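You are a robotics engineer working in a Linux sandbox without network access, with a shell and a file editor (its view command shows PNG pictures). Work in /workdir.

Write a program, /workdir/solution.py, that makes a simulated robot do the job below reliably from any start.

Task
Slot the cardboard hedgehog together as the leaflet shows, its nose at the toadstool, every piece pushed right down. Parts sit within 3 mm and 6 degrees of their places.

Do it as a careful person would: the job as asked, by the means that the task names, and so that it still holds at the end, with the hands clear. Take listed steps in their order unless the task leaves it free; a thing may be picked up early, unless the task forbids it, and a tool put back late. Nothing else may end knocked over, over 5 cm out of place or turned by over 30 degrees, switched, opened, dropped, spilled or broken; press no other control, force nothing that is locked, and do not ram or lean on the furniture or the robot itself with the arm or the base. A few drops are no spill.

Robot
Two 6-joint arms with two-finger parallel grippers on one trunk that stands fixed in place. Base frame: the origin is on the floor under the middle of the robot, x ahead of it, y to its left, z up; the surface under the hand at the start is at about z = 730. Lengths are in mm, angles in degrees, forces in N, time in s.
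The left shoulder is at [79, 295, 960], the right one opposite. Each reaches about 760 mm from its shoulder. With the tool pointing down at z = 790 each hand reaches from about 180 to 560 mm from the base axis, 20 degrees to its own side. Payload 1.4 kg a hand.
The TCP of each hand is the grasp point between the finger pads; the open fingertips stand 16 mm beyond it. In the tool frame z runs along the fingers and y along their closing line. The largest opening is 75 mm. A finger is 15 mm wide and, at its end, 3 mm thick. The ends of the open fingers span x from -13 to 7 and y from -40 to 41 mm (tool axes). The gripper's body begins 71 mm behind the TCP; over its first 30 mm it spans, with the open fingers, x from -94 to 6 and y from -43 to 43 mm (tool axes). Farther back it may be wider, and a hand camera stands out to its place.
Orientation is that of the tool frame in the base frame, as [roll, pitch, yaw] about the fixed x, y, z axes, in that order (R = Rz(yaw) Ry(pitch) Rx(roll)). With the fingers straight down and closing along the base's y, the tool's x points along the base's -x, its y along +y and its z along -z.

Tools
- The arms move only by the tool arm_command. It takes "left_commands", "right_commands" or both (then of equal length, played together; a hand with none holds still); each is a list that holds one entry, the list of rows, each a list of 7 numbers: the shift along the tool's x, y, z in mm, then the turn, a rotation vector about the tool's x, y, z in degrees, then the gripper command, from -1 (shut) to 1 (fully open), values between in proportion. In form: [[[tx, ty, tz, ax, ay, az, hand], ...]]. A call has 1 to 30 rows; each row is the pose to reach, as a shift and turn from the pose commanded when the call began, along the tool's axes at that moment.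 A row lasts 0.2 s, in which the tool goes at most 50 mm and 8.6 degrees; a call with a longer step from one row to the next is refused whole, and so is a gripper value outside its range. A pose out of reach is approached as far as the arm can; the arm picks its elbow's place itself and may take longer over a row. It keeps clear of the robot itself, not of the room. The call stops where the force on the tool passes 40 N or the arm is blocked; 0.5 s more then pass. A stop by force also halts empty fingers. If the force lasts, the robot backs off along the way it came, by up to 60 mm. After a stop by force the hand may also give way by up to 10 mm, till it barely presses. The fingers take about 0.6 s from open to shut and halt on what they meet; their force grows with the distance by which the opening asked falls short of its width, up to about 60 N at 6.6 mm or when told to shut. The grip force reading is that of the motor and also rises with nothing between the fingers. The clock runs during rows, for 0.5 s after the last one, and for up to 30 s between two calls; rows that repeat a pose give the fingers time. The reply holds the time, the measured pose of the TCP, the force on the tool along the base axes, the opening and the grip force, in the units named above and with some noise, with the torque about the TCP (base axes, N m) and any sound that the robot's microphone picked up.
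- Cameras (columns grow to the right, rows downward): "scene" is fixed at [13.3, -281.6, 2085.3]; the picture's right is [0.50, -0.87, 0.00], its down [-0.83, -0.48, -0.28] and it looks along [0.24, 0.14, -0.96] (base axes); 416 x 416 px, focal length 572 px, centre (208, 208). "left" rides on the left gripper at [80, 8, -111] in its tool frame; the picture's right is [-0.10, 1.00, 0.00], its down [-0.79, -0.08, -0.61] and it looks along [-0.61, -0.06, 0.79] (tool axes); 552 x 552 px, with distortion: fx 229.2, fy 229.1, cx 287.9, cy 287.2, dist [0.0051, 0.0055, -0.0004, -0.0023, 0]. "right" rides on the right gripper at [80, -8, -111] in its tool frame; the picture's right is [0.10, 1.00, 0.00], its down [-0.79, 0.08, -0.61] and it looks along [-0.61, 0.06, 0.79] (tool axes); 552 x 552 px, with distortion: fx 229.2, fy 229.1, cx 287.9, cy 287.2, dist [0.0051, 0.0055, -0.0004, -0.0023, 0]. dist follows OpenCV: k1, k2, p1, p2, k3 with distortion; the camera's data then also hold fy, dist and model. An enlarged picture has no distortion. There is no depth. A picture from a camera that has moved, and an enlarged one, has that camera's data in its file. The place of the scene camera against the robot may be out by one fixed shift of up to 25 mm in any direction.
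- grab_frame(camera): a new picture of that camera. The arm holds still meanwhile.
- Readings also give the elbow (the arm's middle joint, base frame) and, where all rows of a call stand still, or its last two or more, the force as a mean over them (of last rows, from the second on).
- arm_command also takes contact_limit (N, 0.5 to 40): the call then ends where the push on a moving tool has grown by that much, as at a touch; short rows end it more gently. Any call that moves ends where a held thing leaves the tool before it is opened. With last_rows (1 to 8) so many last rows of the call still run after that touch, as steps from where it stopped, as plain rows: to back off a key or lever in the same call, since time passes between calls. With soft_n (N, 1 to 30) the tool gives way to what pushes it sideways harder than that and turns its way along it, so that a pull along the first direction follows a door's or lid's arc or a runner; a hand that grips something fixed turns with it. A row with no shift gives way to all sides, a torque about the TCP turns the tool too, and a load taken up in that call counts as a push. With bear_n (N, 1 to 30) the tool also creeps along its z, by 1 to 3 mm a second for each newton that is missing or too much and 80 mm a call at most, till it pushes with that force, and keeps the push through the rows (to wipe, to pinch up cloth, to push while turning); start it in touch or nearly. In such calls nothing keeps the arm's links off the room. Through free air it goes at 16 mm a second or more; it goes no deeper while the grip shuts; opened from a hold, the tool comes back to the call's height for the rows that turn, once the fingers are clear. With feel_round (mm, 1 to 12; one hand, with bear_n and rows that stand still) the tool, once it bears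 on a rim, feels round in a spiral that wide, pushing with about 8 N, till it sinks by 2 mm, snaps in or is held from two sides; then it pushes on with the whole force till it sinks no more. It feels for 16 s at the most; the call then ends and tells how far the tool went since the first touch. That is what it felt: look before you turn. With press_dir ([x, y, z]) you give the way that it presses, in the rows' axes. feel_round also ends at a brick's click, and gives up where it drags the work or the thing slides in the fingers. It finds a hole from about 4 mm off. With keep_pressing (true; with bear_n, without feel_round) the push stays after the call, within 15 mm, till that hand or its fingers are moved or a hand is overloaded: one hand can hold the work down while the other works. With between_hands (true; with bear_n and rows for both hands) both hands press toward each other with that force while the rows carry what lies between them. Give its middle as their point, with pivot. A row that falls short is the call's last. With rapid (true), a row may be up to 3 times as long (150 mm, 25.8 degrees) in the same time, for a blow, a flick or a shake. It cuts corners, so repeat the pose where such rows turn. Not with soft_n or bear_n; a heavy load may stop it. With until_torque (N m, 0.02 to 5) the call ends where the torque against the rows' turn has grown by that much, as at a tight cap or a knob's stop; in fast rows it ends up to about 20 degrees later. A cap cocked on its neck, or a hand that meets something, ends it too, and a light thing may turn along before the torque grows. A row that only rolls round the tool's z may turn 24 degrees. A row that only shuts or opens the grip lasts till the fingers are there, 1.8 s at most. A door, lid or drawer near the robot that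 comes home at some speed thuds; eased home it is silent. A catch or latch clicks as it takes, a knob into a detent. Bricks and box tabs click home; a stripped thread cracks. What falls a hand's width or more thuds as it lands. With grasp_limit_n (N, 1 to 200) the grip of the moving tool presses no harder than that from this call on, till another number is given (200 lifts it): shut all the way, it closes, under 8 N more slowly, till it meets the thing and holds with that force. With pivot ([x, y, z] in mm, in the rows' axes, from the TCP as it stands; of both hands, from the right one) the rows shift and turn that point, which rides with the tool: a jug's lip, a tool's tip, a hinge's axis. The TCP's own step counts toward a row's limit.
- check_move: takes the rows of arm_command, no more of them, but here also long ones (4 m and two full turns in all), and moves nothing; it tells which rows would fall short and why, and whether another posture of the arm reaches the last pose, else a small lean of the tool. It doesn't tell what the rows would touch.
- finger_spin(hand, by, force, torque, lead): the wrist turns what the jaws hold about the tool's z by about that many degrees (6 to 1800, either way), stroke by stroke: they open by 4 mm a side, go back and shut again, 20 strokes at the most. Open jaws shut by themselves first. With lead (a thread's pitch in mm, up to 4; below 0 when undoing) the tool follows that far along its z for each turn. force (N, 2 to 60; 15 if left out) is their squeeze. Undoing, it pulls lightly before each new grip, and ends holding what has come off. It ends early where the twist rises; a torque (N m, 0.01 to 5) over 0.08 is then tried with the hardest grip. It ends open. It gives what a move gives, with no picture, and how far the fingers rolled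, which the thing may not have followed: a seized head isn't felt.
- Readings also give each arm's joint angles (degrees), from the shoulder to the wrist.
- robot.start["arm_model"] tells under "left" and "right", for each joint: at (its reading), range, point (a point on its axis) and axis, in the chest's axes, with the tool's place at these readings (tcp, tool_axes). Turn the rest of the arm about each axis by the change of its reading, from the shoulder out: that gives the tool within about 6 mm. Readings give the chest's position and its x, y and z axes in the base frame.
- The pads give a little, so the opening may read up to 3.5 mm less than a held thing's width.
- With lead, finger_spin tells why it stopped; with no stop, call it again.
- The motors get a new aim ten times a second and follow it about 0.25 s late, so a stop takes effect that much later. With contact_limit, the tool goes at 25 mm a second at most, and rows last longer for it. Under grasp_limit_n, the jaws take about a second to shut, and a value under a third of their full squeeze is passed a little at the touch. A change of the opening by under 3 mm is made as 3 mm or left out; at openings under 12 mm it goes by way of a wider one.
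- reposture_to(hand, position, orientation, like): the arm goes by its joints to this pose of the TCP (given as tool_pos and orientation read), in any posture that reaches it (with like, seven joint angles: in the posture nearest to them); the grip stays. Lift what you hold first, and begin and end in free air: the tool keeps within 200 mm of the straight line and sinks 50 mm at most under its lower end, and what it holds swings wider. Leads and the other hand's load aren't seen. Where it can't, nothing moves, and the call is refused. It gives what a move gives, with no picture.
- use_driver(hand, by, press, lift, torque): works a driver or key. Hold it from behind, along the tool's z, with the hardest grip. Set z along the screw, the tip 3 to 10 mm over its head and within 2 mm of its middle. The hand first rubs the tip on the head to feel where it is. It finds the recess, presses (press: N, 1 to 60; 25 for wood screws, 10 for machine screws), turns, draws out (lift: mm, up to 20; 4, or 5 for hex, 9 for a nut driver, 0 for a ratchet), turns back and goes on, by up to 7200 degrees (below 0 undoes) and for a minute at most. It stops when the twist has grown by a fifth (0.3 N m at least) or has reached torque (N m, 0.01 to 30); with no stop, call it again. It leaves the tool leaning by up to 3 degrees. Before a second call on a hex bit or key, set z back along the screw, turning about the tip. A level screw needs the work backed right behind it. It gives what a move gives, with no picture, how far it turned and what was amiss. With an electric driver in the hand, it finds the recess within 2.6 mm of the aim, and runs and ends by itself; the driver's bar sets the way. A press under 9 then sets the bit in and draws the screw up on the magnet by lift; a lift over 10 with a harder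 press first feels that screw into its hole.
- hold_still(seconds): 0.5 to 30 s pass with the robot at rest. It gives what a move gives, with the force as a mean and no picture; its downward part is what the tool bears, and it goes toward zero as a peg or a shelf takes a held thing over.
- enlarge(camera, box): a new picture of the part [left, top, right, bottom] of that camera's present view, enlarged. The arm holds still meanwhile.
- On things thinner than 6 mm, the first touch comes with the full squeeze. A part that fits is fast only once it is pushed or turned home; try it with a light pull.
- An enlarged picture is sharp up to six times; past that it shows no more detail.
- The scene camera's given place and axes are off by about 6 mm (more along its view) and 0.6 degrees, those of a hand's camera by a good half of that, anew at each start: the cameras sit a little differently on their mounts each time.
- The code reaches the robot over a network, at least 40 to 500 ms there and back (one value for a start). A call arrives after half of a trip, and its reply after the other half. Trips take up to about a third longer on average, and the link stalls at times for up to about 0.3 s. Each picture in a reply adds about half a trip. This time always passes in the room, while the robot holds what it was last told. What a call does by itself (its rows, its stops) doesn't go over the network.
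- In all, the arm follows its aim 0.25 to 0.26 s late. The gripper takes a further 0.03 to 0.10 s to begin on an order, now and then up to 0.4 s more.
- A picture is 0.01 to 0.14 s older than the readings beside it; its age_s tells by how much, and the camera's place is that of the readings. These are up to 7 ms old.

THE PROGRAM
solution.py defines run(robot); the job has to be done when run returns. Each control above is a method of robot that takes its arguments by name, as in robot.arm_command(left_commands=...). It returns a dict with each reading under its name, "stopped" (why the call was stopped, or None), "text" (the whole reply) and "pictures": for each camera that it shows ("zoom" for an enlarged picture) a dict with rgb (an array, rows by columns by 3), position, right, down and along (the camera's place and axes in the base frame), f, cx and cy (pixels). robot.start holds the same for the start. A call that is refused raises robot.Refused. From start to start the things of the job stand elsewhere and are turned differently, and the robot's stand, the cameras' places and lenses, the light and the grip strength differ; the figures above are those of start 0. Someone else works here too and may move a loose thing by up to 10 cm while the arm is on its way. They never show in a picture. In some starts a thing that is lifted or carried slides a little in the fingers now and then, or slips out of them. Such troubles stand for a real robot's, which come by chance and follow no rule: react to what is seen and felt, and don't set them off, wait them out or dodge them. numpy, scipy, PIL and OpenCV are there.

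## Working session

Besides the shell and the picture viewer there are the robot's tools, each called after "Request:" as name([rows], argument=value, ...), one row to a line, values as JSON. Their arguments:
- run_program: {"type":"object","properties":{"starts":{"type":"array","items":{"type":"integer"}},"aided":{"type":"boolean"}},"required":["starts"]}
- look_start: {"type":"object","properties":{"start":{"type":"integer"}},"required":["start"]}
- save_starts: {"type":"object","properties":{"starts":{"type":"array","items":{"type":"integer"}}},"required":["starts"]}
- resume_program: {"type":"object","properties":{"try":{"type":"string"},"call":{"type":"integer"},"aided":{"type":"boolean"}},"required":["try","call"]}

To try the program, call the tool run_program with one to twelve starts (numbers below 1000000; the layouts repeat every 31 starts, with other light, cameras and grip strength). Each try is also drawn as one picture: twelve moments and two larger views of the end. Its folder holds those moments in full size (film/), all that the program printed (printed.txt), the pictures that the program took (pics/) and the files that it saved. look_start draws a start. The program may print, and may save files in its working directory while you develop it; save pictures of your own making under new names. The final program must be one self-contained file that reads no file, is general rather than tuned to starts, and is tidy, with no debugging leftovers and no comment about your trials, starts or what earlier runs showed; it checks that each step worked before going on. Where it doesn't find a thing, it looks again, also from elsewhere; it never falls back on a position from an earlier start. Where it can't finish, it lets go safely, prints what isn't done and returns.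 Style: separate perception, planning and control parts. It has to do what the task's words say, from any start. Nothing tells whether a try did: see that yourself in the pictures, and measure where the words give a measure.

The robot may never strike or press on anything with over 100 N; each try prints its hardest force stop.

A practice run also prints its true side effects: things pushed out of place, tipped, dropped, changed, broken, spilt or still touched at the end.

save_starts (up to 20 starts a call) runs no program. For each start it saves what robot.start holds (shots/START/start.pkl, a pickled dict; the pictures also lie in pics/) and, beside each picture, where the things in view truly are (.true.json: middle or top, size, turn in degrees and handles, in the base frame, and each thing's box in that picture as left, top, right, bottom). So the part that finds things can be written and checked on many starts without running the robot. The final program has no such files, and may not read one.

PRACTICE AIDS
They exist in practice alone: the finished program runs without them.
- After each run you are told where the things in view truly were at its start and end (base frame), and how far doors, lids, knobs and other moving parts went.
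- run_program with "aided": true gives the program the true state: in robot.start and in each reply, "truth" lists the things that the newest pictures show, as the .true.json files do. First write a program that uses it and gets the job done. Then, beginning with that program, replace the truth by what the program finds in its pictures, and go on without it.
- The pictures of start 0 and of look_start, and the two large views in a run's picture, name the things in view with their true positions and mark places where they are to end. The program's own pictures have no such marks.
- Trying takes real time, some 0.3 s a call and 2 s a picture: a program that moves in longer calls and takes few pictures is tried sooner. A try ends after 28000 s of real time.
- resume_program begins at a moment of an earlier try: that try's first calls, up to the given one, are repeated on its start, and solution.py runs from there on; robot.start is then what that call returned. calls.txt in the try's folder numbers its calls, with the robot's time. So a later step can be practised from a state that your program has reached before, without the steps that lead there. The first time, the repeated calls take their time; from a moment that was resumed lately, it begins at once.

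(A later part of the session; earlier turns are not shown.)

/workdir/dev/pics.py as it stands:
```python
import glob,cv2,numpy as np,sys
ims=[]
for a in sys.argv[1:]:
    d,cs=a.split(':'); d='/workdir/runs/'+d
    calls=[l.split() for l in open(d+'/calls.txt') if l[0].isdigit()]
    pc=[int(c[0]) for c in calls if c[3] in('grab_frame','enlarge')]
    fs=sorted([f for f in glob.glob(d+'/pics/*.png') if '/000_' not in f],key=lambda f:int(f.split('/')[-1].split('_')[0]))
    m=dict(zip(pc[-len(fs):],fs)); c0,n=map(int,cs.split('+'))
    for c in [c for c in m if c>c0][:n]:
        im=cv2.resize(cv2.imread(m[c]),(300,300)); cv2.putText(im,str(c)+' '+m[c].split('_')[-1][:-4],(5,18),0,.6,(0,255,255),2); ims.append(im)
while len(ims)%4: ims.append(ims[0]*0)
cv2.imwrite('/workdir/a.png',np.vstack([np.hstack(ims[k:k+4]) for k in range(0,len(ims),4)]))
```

View /workdir/a.png

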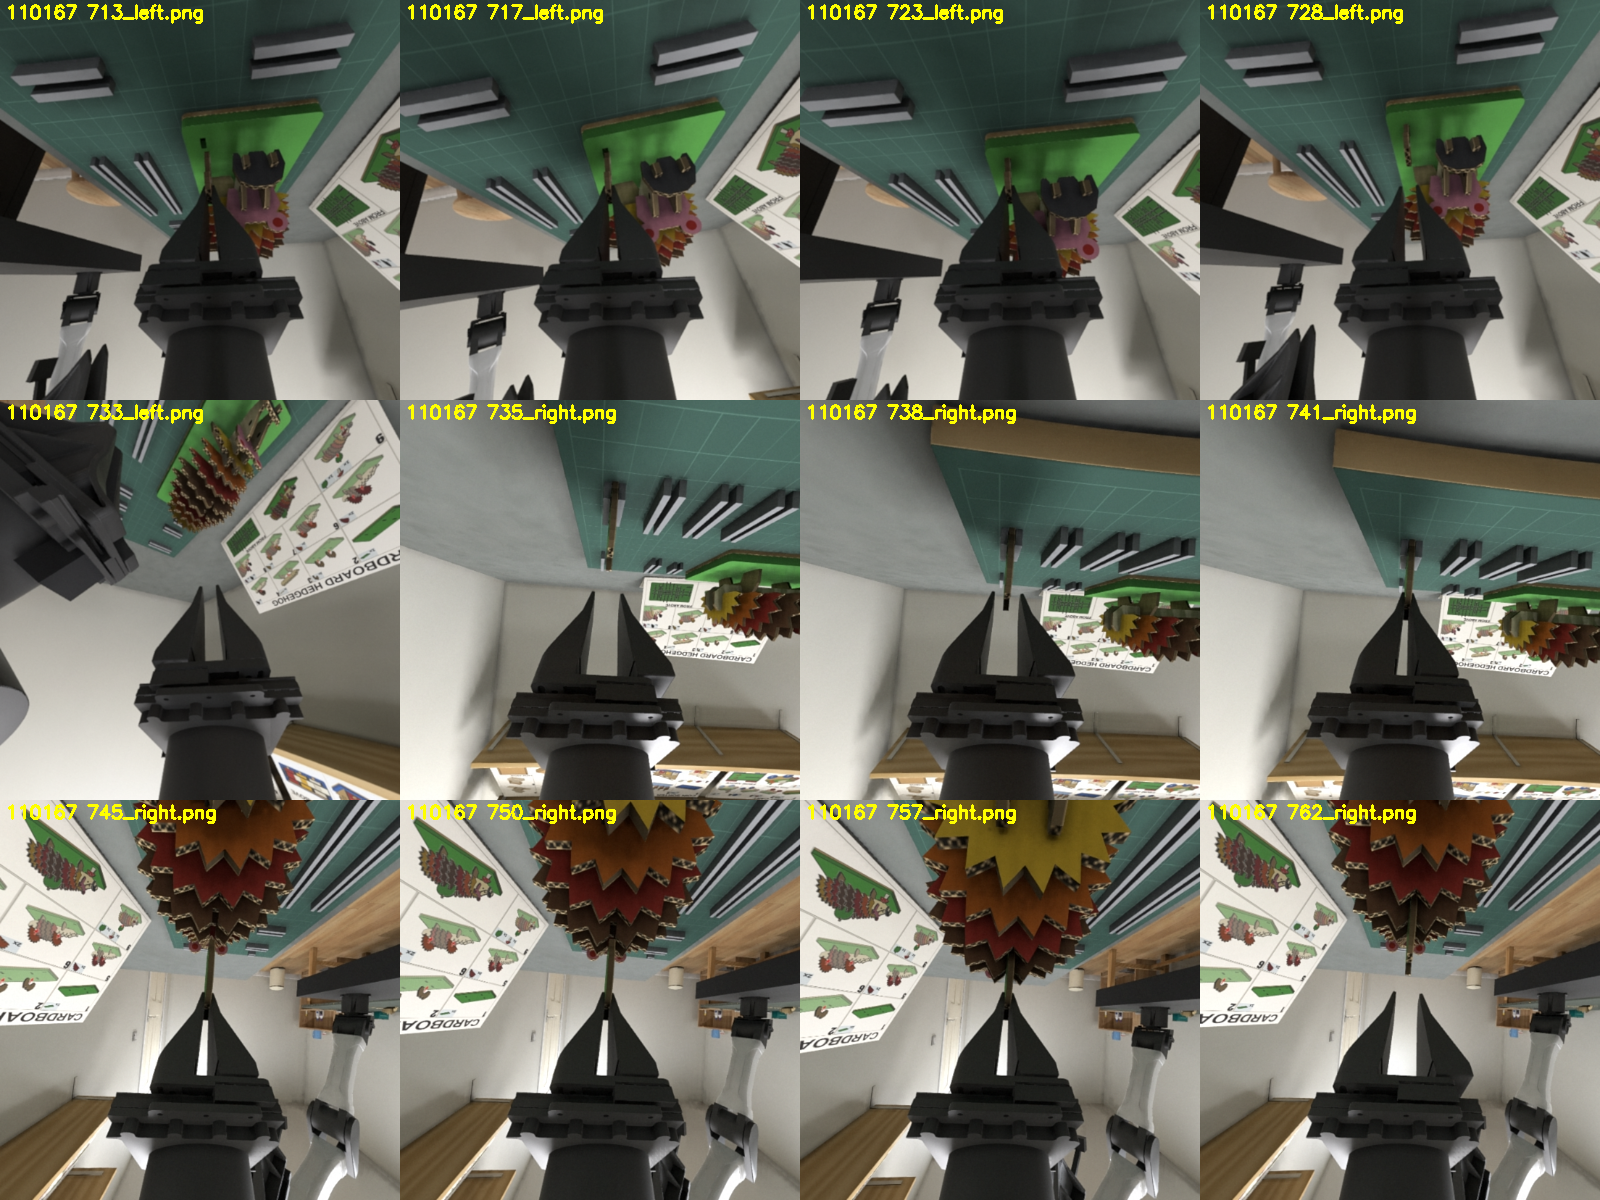

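```bash
cd /workdir; python3 - <<'E'
L=[l.split() for l in open('runs/057_start806987/calls.txt') if l[0].isdigit()]
s=''.join({'arm_command':'m','grab_frame':'G','enlarge':'z'}.get(c[3],'?') for c in L)
for k in range(0,len(s),50): print(k+1,L[k][1],s[k:k+50])
E
sed -n '/^class Builder/,$p' solution.py
```

```text
1 3.4 mmmGGmmGGmmGmGmGmGmGmmGmGmGmGmGmmGzmzmmGzmzmmGmGzm
51 105.1 mGmmGmmzGzzmGmmGmmmmGmmmzGzzmGmGzmGmmGmmzGzzmmmGmm
101 165.8 GmmmmGmmmzGzzmGmGzmGmmGmmzGzzmmGmmmmmGmmmzGzzmGmGz
151 226.6 mGmmGmmmzGzzmmmGmmmmmGmmmzGzzmmGzmGmmGmmmGzGzzmmmG
201 290.7 mmmmmmGmmmzGzzmGmGzmGmmGmmzGzzmmGmmmmmmGmmmzGzzmGm
251 350.6 GzmGmmGmmzGzzmGmmmmmmGmmmmzGzzmGmGzmmGmmGmmzGzzmmm
301 407.6 GmmGmmmmmmGmmmzGzzmGmGzmGmmGmmzGzzmmGmmmmmmGmmmzGz
351 466.1 zmGmGzmGmmGmmzGzzmmGmmmmmGmmzGzzmGmGzmGmmGmmzGzzmm
401 526.8 mGmmmmmGmmzGzzmGmGzmGmmmmmGmGmmmmmmmGmGzmGmGmGmmGz
451 606.5 mGzmGzmGzmGzmmGmGzmGmmGmmzGzzmmmGmmmmmGmmzGzzmGmGz
501 682.4 mGmmGmmzGzzmmGmGmmmmGmmzGzzmGmGzmGmmGmmzGzzmmmGmGm
551 736.8 mmmmGmmzGzzmmGzmGmmGmmmGzGzzmmGmmmmzGzzmmGmmmmGmmm
601 806.0 zGzzmGmGzmGmmGmmzGzzmGmmmmmGmmmzGzzmm
class Builder:
    """Gets both arms' bearings, keeps track of the scene, and has the leaflet's seats filled."""

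    def __init__(self, robot):
        self.arms = [Arm(robot, side, pose(AHEAD)) for side in ("left", "right")]
        self.scene = Scene()

    def other(self, arm):
        return self.arms[arm is self.arms[0]]

    def hands(self):
        return [part for arm in self.arms for part in hand_parts(arm.hand, arm.opening)]

    def look(self, arm, focus=None):
        """Takes a picture, and corrects the arm's calibration and the plinth's place by it.
        Gives the picture, or None if it doesn't show where it was taken."""
        scene, view, doubt = self.scene, arm.picture(focus), min(arm.calibration.doubt(arm.joints), 30)
        fix = locate_camera(view, doubt, scene.plinth, scene.plinth_spread, scene.on_mat() + self.hands())
        if not fix:
            return None if focus is None else self.look(arm)
        arm.calibration.learn(arm.joints, view.pose)
        scene.move_plinth(fix.plinth, fix.spread)
        return view

    def look_at_plinth(self, arm):
        return self.look(arm, carry(self.scene.plinth, AROUND_PLINTH))

    def go(self, arm, posture, width=None, piece=None):
        """Takes an arm to a posture with the piece that it holds, round the things and the other arm."""
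        body, back = hand_points(max(arm.opening, width or 0)), inverse(arm.hand)
        if piece:
            body = np.r_[body, carry(back @ piece.pose, piece.shape.rim_points(5))]
        path = plan_route(arm, posture, body, self.scene.things(but=piece), self.other(arm))
        if path is None:
            raise Trouble(f"the {arm.side} arm finds no free way")
        arm.travel(path, width)
        if piece:
            piece.pose = arm.hand @ back @ piece.pose

    def park(self, arm, piece=None):
        if np.abs(arm.joints - arm.PARKING).max() > 2:
            self.go(arm, arm.PARKING, piece=piece)

    def search_plinth(self, arm):
        """Looks from several places till the plinth is in a picture. Gives that picture, with its pose
        taken from the plinth, and where the plinth stands in the arm's kit frame."""
        for x, y in ((20, 40), (20, -100), (20, 200), (-80, 40), (120, 40)):
            self.go(arm, plan_overview(arm, (x, y * arm.outward, 0), 64), 75)
            view = arm.picture()
            guess = view.pose
            fixes = [camera_by_plinth(view, guess, 30, pose(rotation=(0, 0, yaw))) for yaw in (0, 180)]
            fix = max(fixes, key=lambda f: f.rim_count)
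            if fix.rim_count > 220 and fix.rim_agreement > 0.8:
                view.pose = inverse(fix.plinth) @ fix.camera
                return view, guess @ inverse(view.pose)
        raise Trouble("the plinth is nowhere to be seen")

    def find_bearings(self, arm):
        """Ties an arm's calibration to the kit. The first arm to do so also lays the kit frame on the mat's grid."""
        scene = self.scene
        view, seen_at = self.search_plinth(arm)
        arm.gains = white_balance(view)
        view.tint(arm.gains)
        first = scene.plinth_spread is None
        if first:
            scene.move_plinth(pose((*-grid_crossing(view), 0)), np.array([1.5, 1.5, 0.5]))
        origin = level(seen_at) @ inverse(scene.plinth)
        for shifted in self.arms if first else [arm]:
            shifted.shift_frame(origin)
        arm.calibration.learn(arm.joints, scene.plinth @ view.pose)
        if not self.look(arm):
            raise Trouble("the mat's grid can't be made out")

    def gauge_fingers(self, arm):
        """Finds where the fingers truly are before the arm's camera, with the bright plinth behind them."""
        for x in (-60, -45, -75):
            self.go(arm, arm.posture(facing(self.scene.plinth[:3, 3] + (x, 30 * arm.outward, 130), 0, 10))[0], 75)
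            self.look(arm)
            focus = carry(arm.hand, finger_edges(75)[0])
            shots = [(arm.picture(focus), arm.opening)]
            arm.grip(24)
            fingers, share = locate_fingers(shots + [(arm.picture(focus), arm.opening)], arm.fingers)
            if share > 0.6:
                arm.fingers = fingers
                return
        raise Trouble(f"the {arm.side} fingers can't be made out")

    def overviews(self, arm, shift, focus=None):
        """Pictures from above one half of the mat, and close-ups of the points 'focus' if given.
        Each comes with what the hands hide in it."""
        sights = []
        for y, elevation in ((40, 78), (40, 48), (130, 64), (220, 64), (310, 64)):
            self.go(arm, plan_overview(arm, (-60, (y + shift) * arm.outward, 0), elevation - abs(shift) / 5), 75)
            view = self.look(arm)
            if view:
                sights.append((view, self.hands()))
            if view and focus is not None and view.inside(view.project(focus)[0], 0).all():
                sights.append((arm.picture(focus), self.hands()))
        self.park(arm)
        return sights

    def survey(self):
        """Finds the pieces that are still to be fitted, and tells whether they are all there.
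        It looks from further places while any is missing."""
        scene, sights = self.scene, []
        wanted, last_seen = scene.missing(), [(piece.name, piece.pose) for piece in scene.pieces]
        for shift in (0, 45, -30):
            for arm in self.arms:
                sights += self.overviews(arm, shift)
            built = [(PLINTH, scene.plinth)] + [(piece.shape, piece.pose) for piece in scene.pieces if piece.seated]
            found, left_over = recognise(wanted, sights, built, last_seen)
            if len(found) == len(wanted):
                break
        scene.set_out(found)
        scene.surroundings = [(DECK[0], inverse(between(*(arm.calibration.kit for arm in self.arms), 0.5)) @ DECK[1])]
        if len(found) < len(wanted):  # A missing piece may stand on any footprint that is left over.
            scene.surroundings += [(block(length + 10, 10, 80), place) for place, length, _ in left_over]
        return len(found) == len(wanted)

    def seek(self, piece):
        """Looks for a stray piece till close-ups bear out the best guess. Tells whether it lies free to be lifted."""
        scene = self.scene
        for shift in (0, 45, -30, 20):
            guess, focus = piece.pose, carry(piece.pose, piece.shape.rim_points(20))
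            sights = [sight for arm in self.arms for sight in self.overviews(arm, shift, focus)]
            piece.pose, share = find_stray(piece.name, sights, scene.on_mat(but=piece), scene.plinth, guess)
            if share > 0.55 and same_spot(guess, piece.pose):
                return plan_way_out(piece, scene) is not None
        return False

    def measure(self, piece, arms, spread, shifts=()):
        """Refines a piece's pose by close-ups, trying it also as shifted along its own axes.
        Gives the share of its outline that each picture showed."""
        corners = carry(piece.pose, piece.shape.rim_points(20))
        sights = [(arm.picture(corners), self.scene.things(but=piece) + self.hands()) for arm in arms]
        fits = [locate_piece(piece.shape, sights, piece.pose @ pose(shift), spread) for shift in ((0, 0, 0), *shifts)]
        piece.pose, shares = max(fits, key=lambda fit: sum(fit[1]) + 0.12 * (fit is fits[0]))
        return shares

    def get_ready(self):
        for arm in self.arms:
            self.park(arm)
        for arm in self.arms:
            self.find_bearings(arm)
            self.park(arm)
        self.survey()
        for arm in self.arms:
            self.gauge_fingers(arm)
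            self.park(arm)

    def plan(self, seats):
        """The plan for the first of the seats. A stray piece goes first, because it may lie in the way."""
        pieces = [piece for piece in self.scene.pieces if piece.name == seats[0].name and not piece.seated]
        if not pieces:
            raise Trouble(f"no {seats[0].name} stands on the mat")
        return plan_step([piece for piece in pieces if piece.astray] or pieces, seats, self.arms, self.scene)[0]

    def hand_over(self, handover):
        """One arm lifts a stray piece and holds it out for the other. Gives the plan which that one goes on with."""
        with Hold(self, handover.giving) as giver:
            giver.take()
            giver.carry_to(handover.meeting)
            self.look(giver.arm)
            giver.confirm_hold()
            with Hold(self, handover.taking) as taker:
                taker.seize([giver.arm, taker.arm], [2, 2, 2, 4, 4, 4])
                giver.let_go()
        return handover.taking._replace(grip=taker.grip)

    def attempt(self, seats, detours):
        """Gets a piece into the first of the seats, if need be by way of the other hand or an empty holder."""
        plan = self.plan(seats)
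        leg = detours and plan_detour(plan, self.arms, self.scene) or plan
        handover = plan.piece.astray and leg.score < 8 and plan_handover(plan.piece, seats[0], self.arms, self.scene)
        if handover:
            leg = self.hand_over(handover)
        if not leg.seat.final:
            with Fitting(self, leg) as fitting:
                fitting.move_over()
            leg = self.plan(seats)
        with Fitting(self, leg) as fitting:
            fitting.run()

    def fill(self, seats):
        """Fills the first of the seats that are left in a step of the leaflet. After a mishap it looks afresh."""
        for tries_left in range(4, -1, -1):
            try:
                return self.attempt(seats, tries_left > 1)
            except Trouble as trouble:
                if not tries_left:
                    raise
                print(f"Trying again, because {trouble}.")
            self.take_stock()

    def take_stock(self):
        """Finds the piece that a mishap has left astray; failing that, all pieces anew."""
        self.withdraw()
        self.scene.doubt_plinth(3.0)
        stray = next((piece for piece in self.scene.pieces if piece.astray), None)
        if not stray:
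            self.survey()
        elif not self.seek(stray) and not self.survey():
            raise Trouble(f"the {stray.name} is out of sight, or caught under another piece")

    def withdraw(self):
        """Parks both arms, the one further from the plinth first unless the other is in its way."""
        near, far = sorted(self.arms, key=lambda arm: np.linalg.norm(arm.hand[:3, 3]))
        with suppress(Trouble):
            self.park(far)
        self.park(near)
        self.park(far)


class Hold:
    """One arm's hold on a piece, from gripping it to letting go. A 'with' block frees the hand after a mishap."""

    def __init__(self, builder, plan):
        if plan.arm is None:
            raise Trouble(f"there is no room to grip the {plan.piece.name}")
        self.builder, self.scene = builder, builder.scene
        self.piece, self.arm, self.grip, self.span = plan.piece, plan.arm, plan.grip, plan.span
        self.engaged = plan.arm.holds_card

    def __enter__(self):
        return self

    def __exit__(self, kind, *_):
        if kind is Trouble:
            self.abandon()
            self.piece.pose, self.piece.astray = self.piece.home, True

    def track(self):
        self.piece.pose = self.arm.hand @ inverse(self.grip)

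    def confirm_hold(self):
        self.track()
        if not self.arm.holds_card:
            raise Trouble(f"the {self.piece.name} has slipped out of the fingers")

    def drawn_back(self, hand):
        """Where a hand is free of the piece: above one that stands in a slot, else back along the fingers."""
        return hand @ DRAWN_BACK if self.piece.astray else raised(hand, 45)

    def seize(self, lookers, spread):
        """Comes near the piece, has it measured by some arms' cameras, and grips it."""
        builder, arm, piece = self.builder, self.arm, self.piece
        builder.go(arm, arm.posture(self.drawn_back(piece.pose @ self.grip))[0], opening_for(self.span))
        for looker in lookers:
            builder.look(looker)
        if max(builder.measure(piece, lookers, spread, [(0, 2, 0), (0, -2, 0)])) < 0.25:
            raise Trouble(f"the {piece.name} isn't seen where it was")
        self.engaged, goal = True, piece.pose @ self.grip
        arm.move(between(goal, self.drawn_back(goal), 0.18), pace=10)
        builder.look(arm)
        arm.move(goal, pace=4)
        arm.pinch(self.span)
        if not arm.holds_card:
            raise Trouble(f"the fingers missed the {piece.name}")
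        builder.look(arm)
        if self.span == CARD:
            self.grip = held_flat(inverse(piece.pose) @ arm.hand)

    def take(self):
        """Picks the piece up, unless the arm holds it already."""
        if not self.arm.holds_card:
            standing = [1.2, 1, 0.3, 1, 0.3, min(1.2, 60 / self.piece.shape.high[0])]
            self.seize([self.arm], [1] * 6 if self.piece.astray else standing)
            self.lift()
        self.confirm_hold()

    def lift(self):
        self.track()
        hand = carry(self.arm.hand, hand_points(self.span))
        shift = plan_way_out(self.piece, self.scene, hand) if self.piece.astray else (0, 0, LIFT)
        if shift is None:
            raise Trouble(f"the {self.piece.name} is caught under another piece")
        self.arm.move(pose(shift) @ self.arm.hand, pace=5)

    def carry_to(self, place):
        self.track()
        self.builder.go(self.arm, self.arm.posture(place @ self.grip)[0], piece=self.piece)

    def park_other(self):
        """Parks the other arm; this one goes first if it is in the way."""
        other = self.builder.other(self.arm)
        try:
            self.builder.park(other)
        except Trouble:
            self.builder.park(self.arm, self.piece if self.arm.holds_card else None)
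            self.builder.park(other)

    def let_go(self):
        """Opens the fingers so that they keep clear of both the piece and its neighbours, and draws the hand back."""
        things = self.scene.things(but=self.piece)

        def room(play):
            return min(play / 2, clearance(carry(self.arm.hand, hand_points(self.span + play)), things))

        self.arm.grip(self.span + max((OPEN_TO_LEAVE - CARD, 11, 15), key=room))
        self.arm.move(self.drawn_back(self.arm.hand), pace=7)
        self.engaged = False

    def lay_down(self):
        """Lowers the held piece till it all but touches what lies beneath it."""
        self.track()
        rim = carry(self.piece.pose, self.piece.shape.rim_points(5))
        body, drops = np.r_[carry(self.arm.hand, hand_points(self.span)), rim], np.arange(2.0, 400, 2)
        free = clearance(body - drops[:, None, None] * (0, 0, 1), self.scene.things(but=self.piece)) > 2
        self.arm.move(raised(self.arm.hand, 2 - drops[free.argmin()]), pace=10)

    def abandon(self):
        with suppress(Trouble):
            if self.arm.holds_card:
                self.lay_down()
        for _ in range(3):
            with suppress(Trouble):
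                if self.engaged:
                    self.let_go()


class Fitting(Hold):
    """The way of one piece to its seat: one arm carries it while the other watches."""

    def __init__(self, builder, plan):
        super().__init__(builder, plan)
        self.seat, self.watcher = plan.seat, builder.other(plan.arm)

    @property
    def target(self):
        return self.scene.plinth @ self.seat.pose

    def offset(self):
        """Where the held piece is in its seat's frame, as the hand tells it."""
        self.track()
        return gap(np.eye(4), inverse(self.target) @ self.piece.pose)

    def sense(self):
        self.track()
        self.builder.look(self.arm)
        return self.offset()

    def steer(self, keys):
        """Takes the held piece through (pose, force) pairs in its seat's frame."""
        self.arm.trace([self.target @ place @ self.grip for place, _ in keys],
                       [self.target[:3, :3] @ force for _, force in keys], inverse(self.grip)[:3, 3])
        return self.offset()

    def post_watcher(self, sweep, least_worth=0.0, elsewhere=False):
        """Stands the idle arm where it sees the piece go in and keeps clear of the working arm's postures 'sweep'.
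        Tells whether there is such a place with a view that is good enough."""
        watcher, shape, things = self.watcher, self.piece.shape, self.scene.things(but=self.piece)
        hover = raised(self.target, self.seat.depth + 16)
        subjects = [(shape, hover, things + hand_parts(hover @ self.grip, CARD)), (shape, self.target, things)]
        posts = [post for post, worth in plan_posts(watcher, subjects, self.scene.things(), self.arm, sweep)
                 if worth >= least_worth and not (elsewhere and np.abs(post - watcher.joints).max() < 15)]
        for posture in posts[:6]:
            path = plan_route(watcher, posture, hand_points(watcher.opening), self.scene.things(), self.arm)
            if path is not None:
                watcher.travel(path, width=OPEN_TO_LEAVE)
                self.builder.look(watcher)
                return True
        return False

    def bring(self):
        """Carries the piece to just above its seat."""
        self.piece.astray = False
        self.carry_to(raised(self.target, self.seat.depth + 16))

    def check_grip(self):
        """Measures how the piece sits in the fingers, and where the plinth is; tells whether that worked."""
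        self.confirm_hold()
        self.scene.doubt_plinth(1.0)
        self.builder.look_at_plinth(self.watcher)
        for slide in (2, 6):
            self.sense()
            shares = self.builder.measure(self.piece, [self.watcher, self.arm], [slide, 0.5, slide, 0.3, slide, 0.3])
            if shares[0] > 0.35 and shares[1] > 0.2:
                self.grip = inverse(self.piece.pose) @ self.arm.hand
                return True
        self.track()
        return False

    def enter_tabs(self, shove):
        """Tabs have no lead-in across the card. So the piece leans, dips one edge into the slot, slides that
        edge on to the slot's wall, where it drops in, and only then stands up."""
        depth, body, things = self.seat.depth, hand_points(CARD), self.scene.things(but=self.piece)

        def leaning(way, y, z, lean=LEAN):
            return pose((0, y, z), (-way * lean, 0, 0))

        def room(way):
            hand = self.target @ leaning(way, 0, depth - 4) @ self.grip
            ease = self.arm.posture(hand)[1]
            return clearance(carry(hand, body), things) + min(ease, 10) + ease / 100

        way = max((1, -1), key=room)
        self.line_up(leaning(way, -1.5 * way, depth + 4))
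        self.glide(leaning(way, -1.5 * way, depth + 0.5))
        at = self.steer([(leaning(way, way * (3.5 * k - 1.5), depth - 1.5 * k), (0, way * shove * k, -push))
                         for k in (0, 0.35, 0.7, 1, 1) for push in (0.5, 0.5, 2, 2)])
        wags = 0.6 * np.sin(np.arange(10) * np.pi / 3)
        return self.steer([(leaning(way, way * (1 - k), at[2] * (1 - k), LEAN * max(1 - 1.5 * k, 0)),
                            (wag, way * shove * (1 - k), -2)) for k, wag in zip(np.linspace(0.1, 1, 10), wags)])

    def glide(self, place):
        """Moves the held piece freely to a pose in its seat's frame."""
        self.arm.move(self.target @ place @ self.grip, pace=3)
        return self.offset()

    def line_up(self, place):
        """Brings the held piece to a pose in its seat's frame, as closely as the arm allows."""
        for _ in range(5):
            for _ in range(3):
                if np.abs(self.glide(place)[:2] - place[:2, 3]).max() < 0.7:
                    break
            if np.abs(self.sense()[:2] - place[:2, 3]).max() < 1.1:
                break

    def enter_slots(self, aside):
        """Crossing slots have flared mouths, which guide the piece on its way straight down. 'aside' shifts
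        the aim along the card. Where the piece catches, it circles under a light push, but not on an overhang:
        there any push tips the hedgehog and carries the slot outward, so the aim lies a little that way."""
        depth, outward = self.seat.depth, 0.6 * overhang(self.seat.pose)
        circle = [(x, y, -1) for x, y in arc(aside, 0, 2.5, range(0, 721, 60))] + [(aside, 0, -2)]
        self.line_up(pose((aside, outward, depth + 4)))
        for height in np.linspace(depth - 3, 2, round(depth / 6)):
            at = self.glide(pose((aside, outward, height)))
            if at[2] > height + 3 and outward:
                at = self.glide(pose((aside, outward, height)))
            elif at[2] > height + 3:
                at = self.steer([(pose((x, y, at[2] + z)), (0, 0, -1)) for x, y, z in circle])
            if at[2] > height + 3:
                break
        return at

    def push_home(self, at):
        """Pushes the piece down where it has entered; tells whether it sits right down.
        On an overhang it only has to be well into its slots, and its own weight does the rest."""
        if self.seat.pose[2, 3] > PLINTH_TOP and overhang(self.seat.pose):
            at = self.sense()
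            return at[2] < 5 and abs(at[1]) < 2
        self.steer([(pose((*at[:2], at[2] * share)), (0, 0, -push))
                    for share, push in ((0.5, 1.5), (0, 1.5), (0, 3.5), (0, 3.5))])
        self.scene.doubt_plinth(2.0)
        at = self.sense()
        self.steer([(pose(at[:3]), (0, 0, -push)) for push in (2, 0.5)])
        return -4.5 < at[2] < 2 and np.abs(at[:2]).max() < 5

    def insert(self):
        """Gets the held piece down into its seat, lifting it and measuring afresh where that fails."""
        depth = self.seat.depth
        for attempt, aside in enumerate((0, 0, 2.5, -2.5, 0)):
            if not self.check_grip():
                sweep = self.arm.posture(np.array([self.piece.pose, self.target]) @ self.grip)[0]
                self.post_watcher(sweep, elsewhere=True)
                continue
            at = self.enter_tabs(0.9 + 0.3 * attempt) if self.seat.pose[2, 3] < PLINTH_TOP else self.enter_slots(aside)
            if at[2] < depth / 2 and self.push_home(at):
                return
            self.scene.doubt_plinth(3.0)
            self.lift_clear()
        raise Trouble(f"the {self.piece.name} won't go in")

    def lift_clear(self):
        lift = self.seat.depth + 14 - self.offset()[2]
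        if lift > 2:
            self.arm.move(raised(self.arm.hand, lift), pace=4)
            self.track()

    def sits_right(self):
        """Looks whether the piece, now free, is right down in its seat."""
        self.piece.pose = self.target
        self.scene.doubt_plinth(1.0)
        self.builder.look_at_plinth(self.watcher)
        self.builder.look(self.arm)
        self.piece.pose = self.target
        shares = self.builder.measure(self.piece, [self.watcher, self.arm], [0.7, 0.5, 2, 0.7, 1, 0.5], [(0, 0, 6)])
        off = gap(self.target, self.piece.pose)
        return max(shares) > 0.25 and off[2] < 3 and np.abs(off[3:]).max() < 6

    def run(self):
        """Fits the piece. Where the carrying arm's way leaves the watcher no good view, that one comes after it.
        A piece that doesn't sit right once it is free is taken up and fitted again."""
        arm, piece = self.arm, self.piece
        stations = [piece.pose, raised(piece.pose, 60), raised(self.target, self.seat.depth + 40), self.target]
        stations = arm.posture(np.array(stations) @ self.grip)[0]
        posted = self.post_watcher(joint_path([arm.joints, stations[1], *stations], 8), GOOD_VIEW)
        if not posted:
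            self.park_other()
        for _ in range(3):
            self.take()
            self.bring()
            posted = posted or self.post_watcher(joint_path([arm.joints, stations[-1]], 8))
            if not posted:
                raise Trouble("there is no place to watch from")
            try:
                self.insert()
            except Trouble:
                if arm.holds_card:
                    raise
            self.let_go()
            if self.sits_right():
                piece.pose, piece.seated = self.target, True
                return
        raise Trouble(f"the {piece.name} doesn't sit right")

    def set_down(self):
        """Stands the held piece in the holder that is its seat for now."""
        self.bring()
        for attempt in range(4):
            self.lift_clear()
            self.sense()
            if self.enter_tabs(1.5 + 0.5 * attempt)[2] < HOLDER_HEIGHT / 2:
                break
        self.let_go()
        self.piece.pose = self.piece.home = self.target

    def move_over(self):
        """Takes the piece to the holder that is its seat for now."""
        self.park_other()
        self.take()
        self.set_down()

    def abandon(self):
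        """A piece that is still held goes back into its holder, if need be by way of the arm's parking place."""
        for attempt in range(3):
            with suppress(Trouble):
                if self.arm.holds_card:
                    self.lift_clear()
                    self.park_other()
                    if attempt:
                        self.builder.park(self.arm, self.piece)
                    self.seat = self.scene.holder_seat(self.piece.name, self.piece.home)
                    self.set_down()
        super().abandon()


def held_flat(grip):
    """The grip with the piece lying flat between the pads."""
    across = grip[:3, 1] * np.sign(grip[1, 1])
    return pose(grip[:3, 3] * (1, 0, 1), turn(np.degrees(np.cross(across, (0, 1, 0)))) @ grip[:3, :3])


def run(robot):
    builder = Builder(robot)
    try:
        builder.get_ready()
        for seats in LEAFLET:
            for k in range(len(seats)):
                builder.fill(seats[k:])
    except Trouble as trouble:
        print(f"Stopped, because {trouble}.")
    try:
        builder.withdraw()
    except Trouble as trouble:
        print(f"The hands are not parked, because {trouble}.")
    missing = builder.scene.missing()
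    print("Not fitted: " + ", ".join(missing) if missing else "The hedgehog is complete.")
```

```bash
cd /workdir; sed -n 400,440p runs/057_start806987/calls.txt | tr '\n' ';'; python3 dev/pics.py 057_start806987:400+12
```

```text
400 525.9 s arm_command;401 526.8 s arm_command;402 526.9 s grab_frame;403 528.3 s arm_command;404 529.7 s arm_command;405 531.0 s arm_command;406 532.4 s arm_command;407 533.5 s arm_command;408 533.6 s grab_frame;409 535.5 s arm_command;410 537.6 s arm_command;411 537.6 s enlarge;412 537.8 s grab_frame;413 538.0 s enlarge;414 538.0 s enlarge;415 542.8 s arm_command;416 542.8 s grab_frame;417 546.9 s arm_command;418 546.9 s grab_frame;419 547.1 s enlarge;420 548.9 s arm_command;421 549.0 s grab_frame;422 550.4 s arm_command;423 552.1 s arm_command;424 557.9 s arm_command;425 563.4 s arm_command;426 565.2 s arm_command;427 565.2 s grab_frame;428 567.1 s arm_command;429 567.2 s grab_frame;430 568.2 s arm_command;431 573.0 s arm_command;432 575.7 s arm_command;433 577.7 s arm_command;434 579.9 s arm_command;435 582.8 s arm_command;436 588.2 s arm_command;437 588.2 s grab_frame;438 590.3 s arm_command;439 590.4 s grab_frame;440 590.6 s enlarge;
```

View /workdir/a.png

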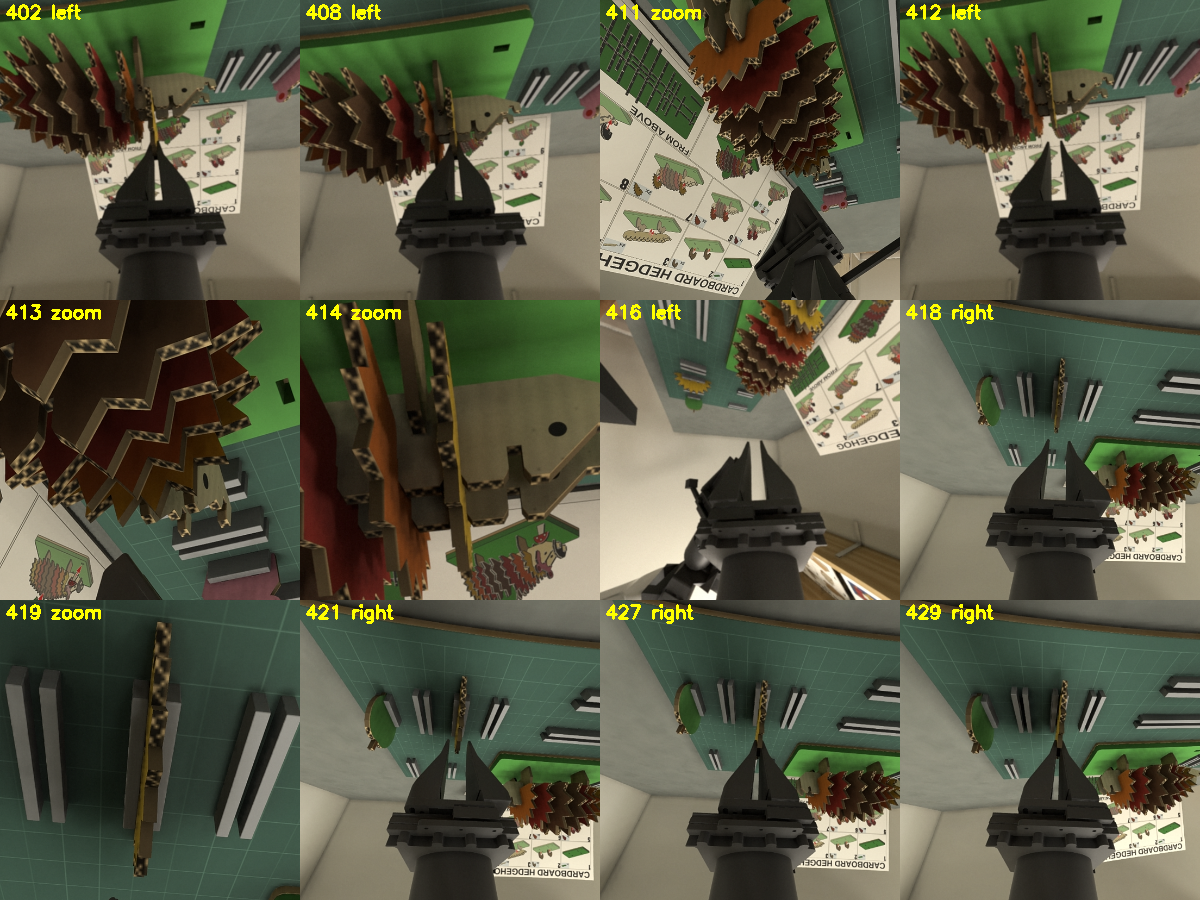

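```bash
cd /workdir; python3 - <<'E'
for st in (110167,835751):
    L=[l.split() for l in open(f'runs/057_start{st}/calls.txt') if l[0].isdigit()]
    s=''.join({'arm_command':'m','grab_frame':'G','enlarge':'z'}.get(c[3],'?') for c in L)
    print(st)
    for k in range(0,350,50): print(k+1,L[k][1],s[k:k+50])
E
python3 dev/pics.py 057_start110167:132+20
```

```text
110167
1 3.5 mmmGGmmGGmmGmGmGmGmGmmGmGmGmGmGmmGzmzmmGzmzmmGmGzm
51 112.6 GmmGmmzGzzmmmGmmmmGmmmzGzzmGmGzmGmmGmmzGzzmmmGmmmm
101 187.5 GmmmzGzzmGmGzmGmmGmmzGzzmmGmmmmmGmmmzGzzmGmGzmGmmG
151 250.5 mmzGzzGzzmGzGzzGzzmGzGzzGzzmGzGzzGzzmGzGzzGzzmGmmG
201 287.7 mGmmmmmmmGzmGzmGzmGzmGmmGzmGzmGzmGmGmmGmGzmGmmGmmz
251 401.3 GzzGzzmGzGzzGzzmGzGzzGzzmGzGzzGzzmGzGzzmGmmmmmGmmm
301 438.1 zGzzmGmGzmGmmGmmzGzzmGmmGmmmmmmGmmmzGzzmGmGzmGmmGm
835751
1 2.7 mmmGGmmGGmmGmGmGmGmGmmGmGmGmGmGmmGmGmGmGmGmmGmGmGm
51 106.6 GmGmmGmGmGmGmGmmGmGmGmGmGmmGzmzmmGzmzmmGmGzmGmmGmm
101 240.5 zGzzmmGmmmmGmmmzGzzmGmGzmGmmGmmzGzzmmGmmmmGmmmzGzz
151 325.1 mmGzmGmmGmmmGzGzzmGmmmmmGmmmzGzzmmGzmGmmGmmmGzGzzm
201 405.0 GmmmmmGmmmzGzzmmGzmGmmGmmmGzGzzmmGmmmmmmGmmmzGzzmm
251 492.6 GzmGmmGmmmGzGzzmGmmmmmmGmmmzGzzmGmGzmGmmGmmzGzzmGm
301 570.3 mmmmmGmmmzGzzmGmGzmGmmGmmzGzzmGmmmmmmGmmmzGzzmGmGz
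```

View /workdir/a.png

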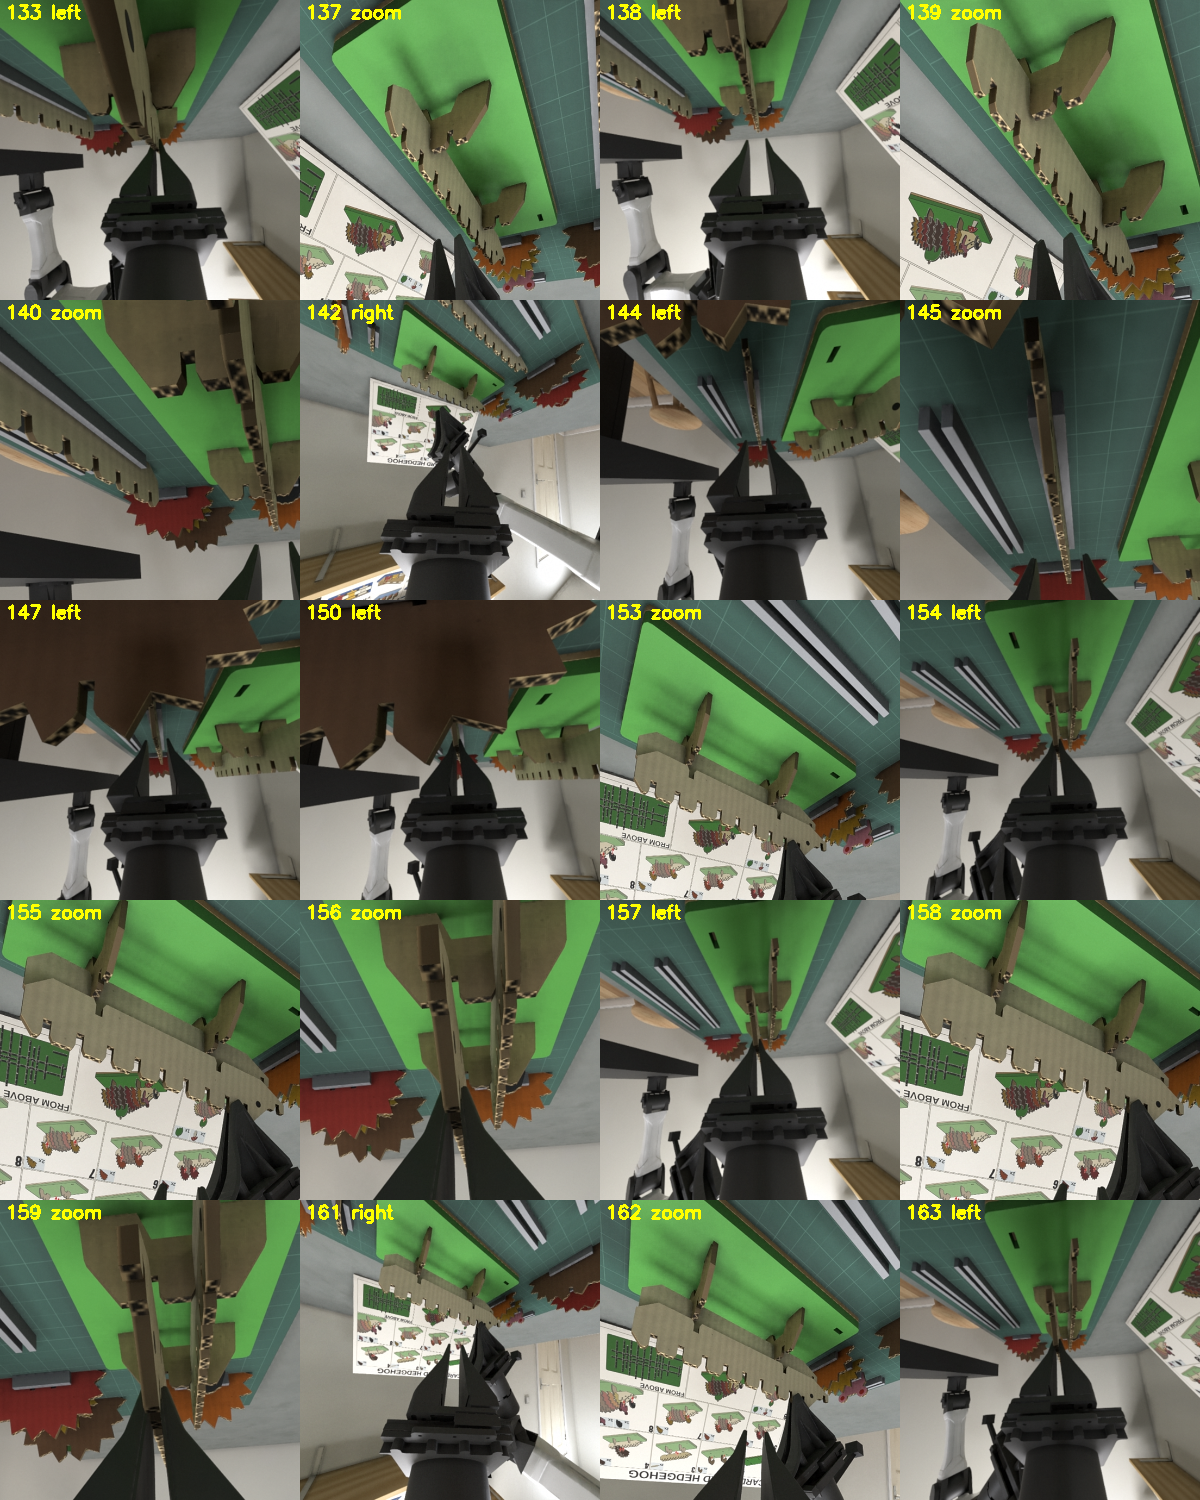

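```bash
cd /workdir; cat dev/t3.py; cat dev/mk.sh; dev/mk.sh dev/h.py dev/t3.py; wc -l solution.py
```

```text
_run=run
_fill=Builder.fill
def _f(self,seats):
    checkpoint(str(sum(p.seated for p in self.scene.pieces)),self.arms[0].robot,self)
    return _fill(self,seats)
Builder.fill=_f
def run(robot):
  try:
    if RESUME:
        robot,b=restore(robot,RESUME)
        todo=[seats[k:] for seats in LEAFLET for k in range(len(seats))]
        for seats in todo[sum(p.seated for p in b.scene.pieces):LAST]: b.fill(seats)
        b.withdraw()
    else: _run(Tap(robot))
  finally:
    dump(); sys.stdout.flush()
RESUME=None
LAST=99
#!/bin/bash
cd /workdir; cat dev/c[0-9]_*.py "$@" > solution.py; python3 -m py_compile solution.py
2143 solution.py
```

Request:
run_program(starts=[110167,835751], aided=true)

```text
start 110167: the program ran to its end; ended at 901 s after 620 calls; force stops 0; side effects: none; picture: runs/058_start110167/film.png
truly, at the start (base frame, mm): leg arch middle [550.0, 310.0, 778.0], turned -90.0 degrees; leg arch middle [550.0, -310.0, 778.0], turned -90.0 degrees; hedgehog flank middle [400.0, 7.0, 773.0], turned -90.0 degrees; hedgehog flank middle [345.0, 7.0, 773.0], turned -90.0 degrees; yellow spiny rib middle [550.0, 220.0, 777.0], turned -90.0 degrees; orange spiny rib middle [550.0, 175.0, 781.0], turned -90.0 degrees; red spiny rib middle [385.0, 265.0, 785.0], turned -90.0 degrees; brown spiny rib middle [385.0, 175.0, 788.0], turned -90.0 degrees; brown spiny rib middle [385.0, -265.0, 788.0], turned -90.0 degrees; red spiny rib middle [385.0, -175.0, 785.0], turned -90.0 degrees; orange spiny rib middle [550.0, -220.0, 781.0], turned -90.0 degrees; yellow spiny rib middle [385.0, -220.0, 777.0], turned -90.0 degrees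; ear piece middle [550.0, 265.0, 775.0], turned -90.0 degrees; nose piece middle [550.0, -175.0, 767.0], turned -90.0 degrees; card apple middle [385.0, -310.0, 783.0], turned 0.0 degrees; card toadstool middle [385.0, 310.0, 776.0], turned 0.0 degrees
truly, at the end (base frame, mm): leg arch middle [523.0, 47.0, 785.0], turned -89.0 degrees; leg arch middle [524.0, -69.0, 785.0], turned -89.0 degrees; hedgehog flank middle [512.0, 7.0, 813.0], turned -90.0 degrees; hedgehog flank middle [534.0, 8.0, 813.0], turned -90.0 degrees; yellow spiny rib middle [522.0, 58.0, 832.0], turned -90.0 degrees; orange spiny rib middle [523.0, 35.0, 836.0], turned -89.0 degrees; red spiny rib middle [523.0, 12.0, 840.0], turned -89.0 degrees; brown spiny rib middle [523.0, -11.0, 844.0], turned -89.0 degrees; brown spiny rib middle [523.0, -34.0, 844.0], turned -90.0 degrees; red spiny rib middle [523.0, -57.0, 840.0], turned -90.0 degrees; orange spiny rib middle [523.0, -80.0, 836.0], turned -90.0 degrees; yellow spiny rib middle [523.0, -103.0, 832.0], turned -90.0 degrees; ear piece middle [522.0, 81.0, 833.0], turned -90.0 degrees; nose piece middle [522.0, 124.0, 814.0], turned -89.0 degrees; card apple middle [523.0, -23.0, 885.0], turned 90.0 degrees; card toadstool middle [476.0, 112.0, 783.0], turned -90.0 degrees
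The hedgehog is complete.

start 835751: the program ran to its end; ended at 1187 s after 663 calls; force stops 0; side effects: none; picture: runs/058_start835751/film.png
truly, at the start (base frame, mm): leg arch middle [450.0, 260.0, 778.0], turned -90.0 degrees; leg arch middle [450.0, -360.0, 778.0], turned -90.0 degrees; hedgehog flank middle [300.0, -43.0, 773.0], turned -90.0 degrees; hedgehog flank middle [245.0, -43.0, 773.0], turned -90.0 degrees; yellow spiny rib middle [450.0, 170.0, 777.0], turned -90.0 degrees; orange spiny rib middle [450.0, 125.0, 781.0], turned -90.0 degrees; red spiny rib middle [285.0, 215.0, 785.0], turned -90.0 degrees; brown spiny rib middle [285.0, 125.0, 788.0], turned -90.0 degrees; brown spiny rib middle [285.0, -315.0, 788.0], turned -90.0 degrees; red spiny rib middle [285.0, -225.0, 785.0], turned -90.0 degrees; orange spiny rib middle [450.0, -270.0, 781.0], turned -90.0 degrees; yellow spiny rib middle [285.0, -270.0, 777.0], turned -90.0 degrees; ear piece middle [450.0, 215.0, 775.0], turned -90.0 degrees; nose piece middle [450.0, -225.0, 767.0], turned -90.0 degrees; card apple middle [285.0, -360.0, 783.0], turned 0.0 degrees; card toadstool middle [285.0, 260.0, 776.0], turned 0.0 degrees
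truly, at the end (base frame, mm): leg arch middle [424.0, -4.0, 785.0], turned -90.0 degrees; leg arch middle [424.0, -119.0, 785.0], turned -90.0 degrees; hedgehog flank middle [435.0, -43.0, 813.0], turned -90.0 degrees; hedgehog flank middle [413.0, -43.0, 813.0], turned -90.0 degrees; yellow spiny rib middle [424.0, 8.0, 832.0], turned -90.0 degrees; orange spiny rib middle [424.0, -15.0, 836.0], turned -90.0 degrees; red spiny rib middle [424.0, -38.0, 840.0], turned -90.0 degrees; brown spiny rib middle [424.0, -61.0, 844.0], turned -89.0 degrees; brown spiny rib middle [424.0, -84.0, 844.0], turned -90.0 degrees; red spiny rib middle [424.0, -107.0, 840.0], turned -90.0 degrees; orange spiny rib middle [424.0, -130.0, 836.0], turned -90.0 degrees; yellow spiny rib middle [424.0, -153.0, 832.0], turned -90.0 degrees; ear piece middle [424.0, 31.0, 833.0], turned -90.0 degrees; nose piece middle [425.0, 75.0, 814.0], turned -90.0 degrees; card apple middle [424.0, -73.0, 885.0], turned 90.0 degrees; card toadstool middle [378.0, 62.0, 783.0], turned -90.0 degrees
Trying again, because no nose stands on the mat.
The hedgehog is complete.
```

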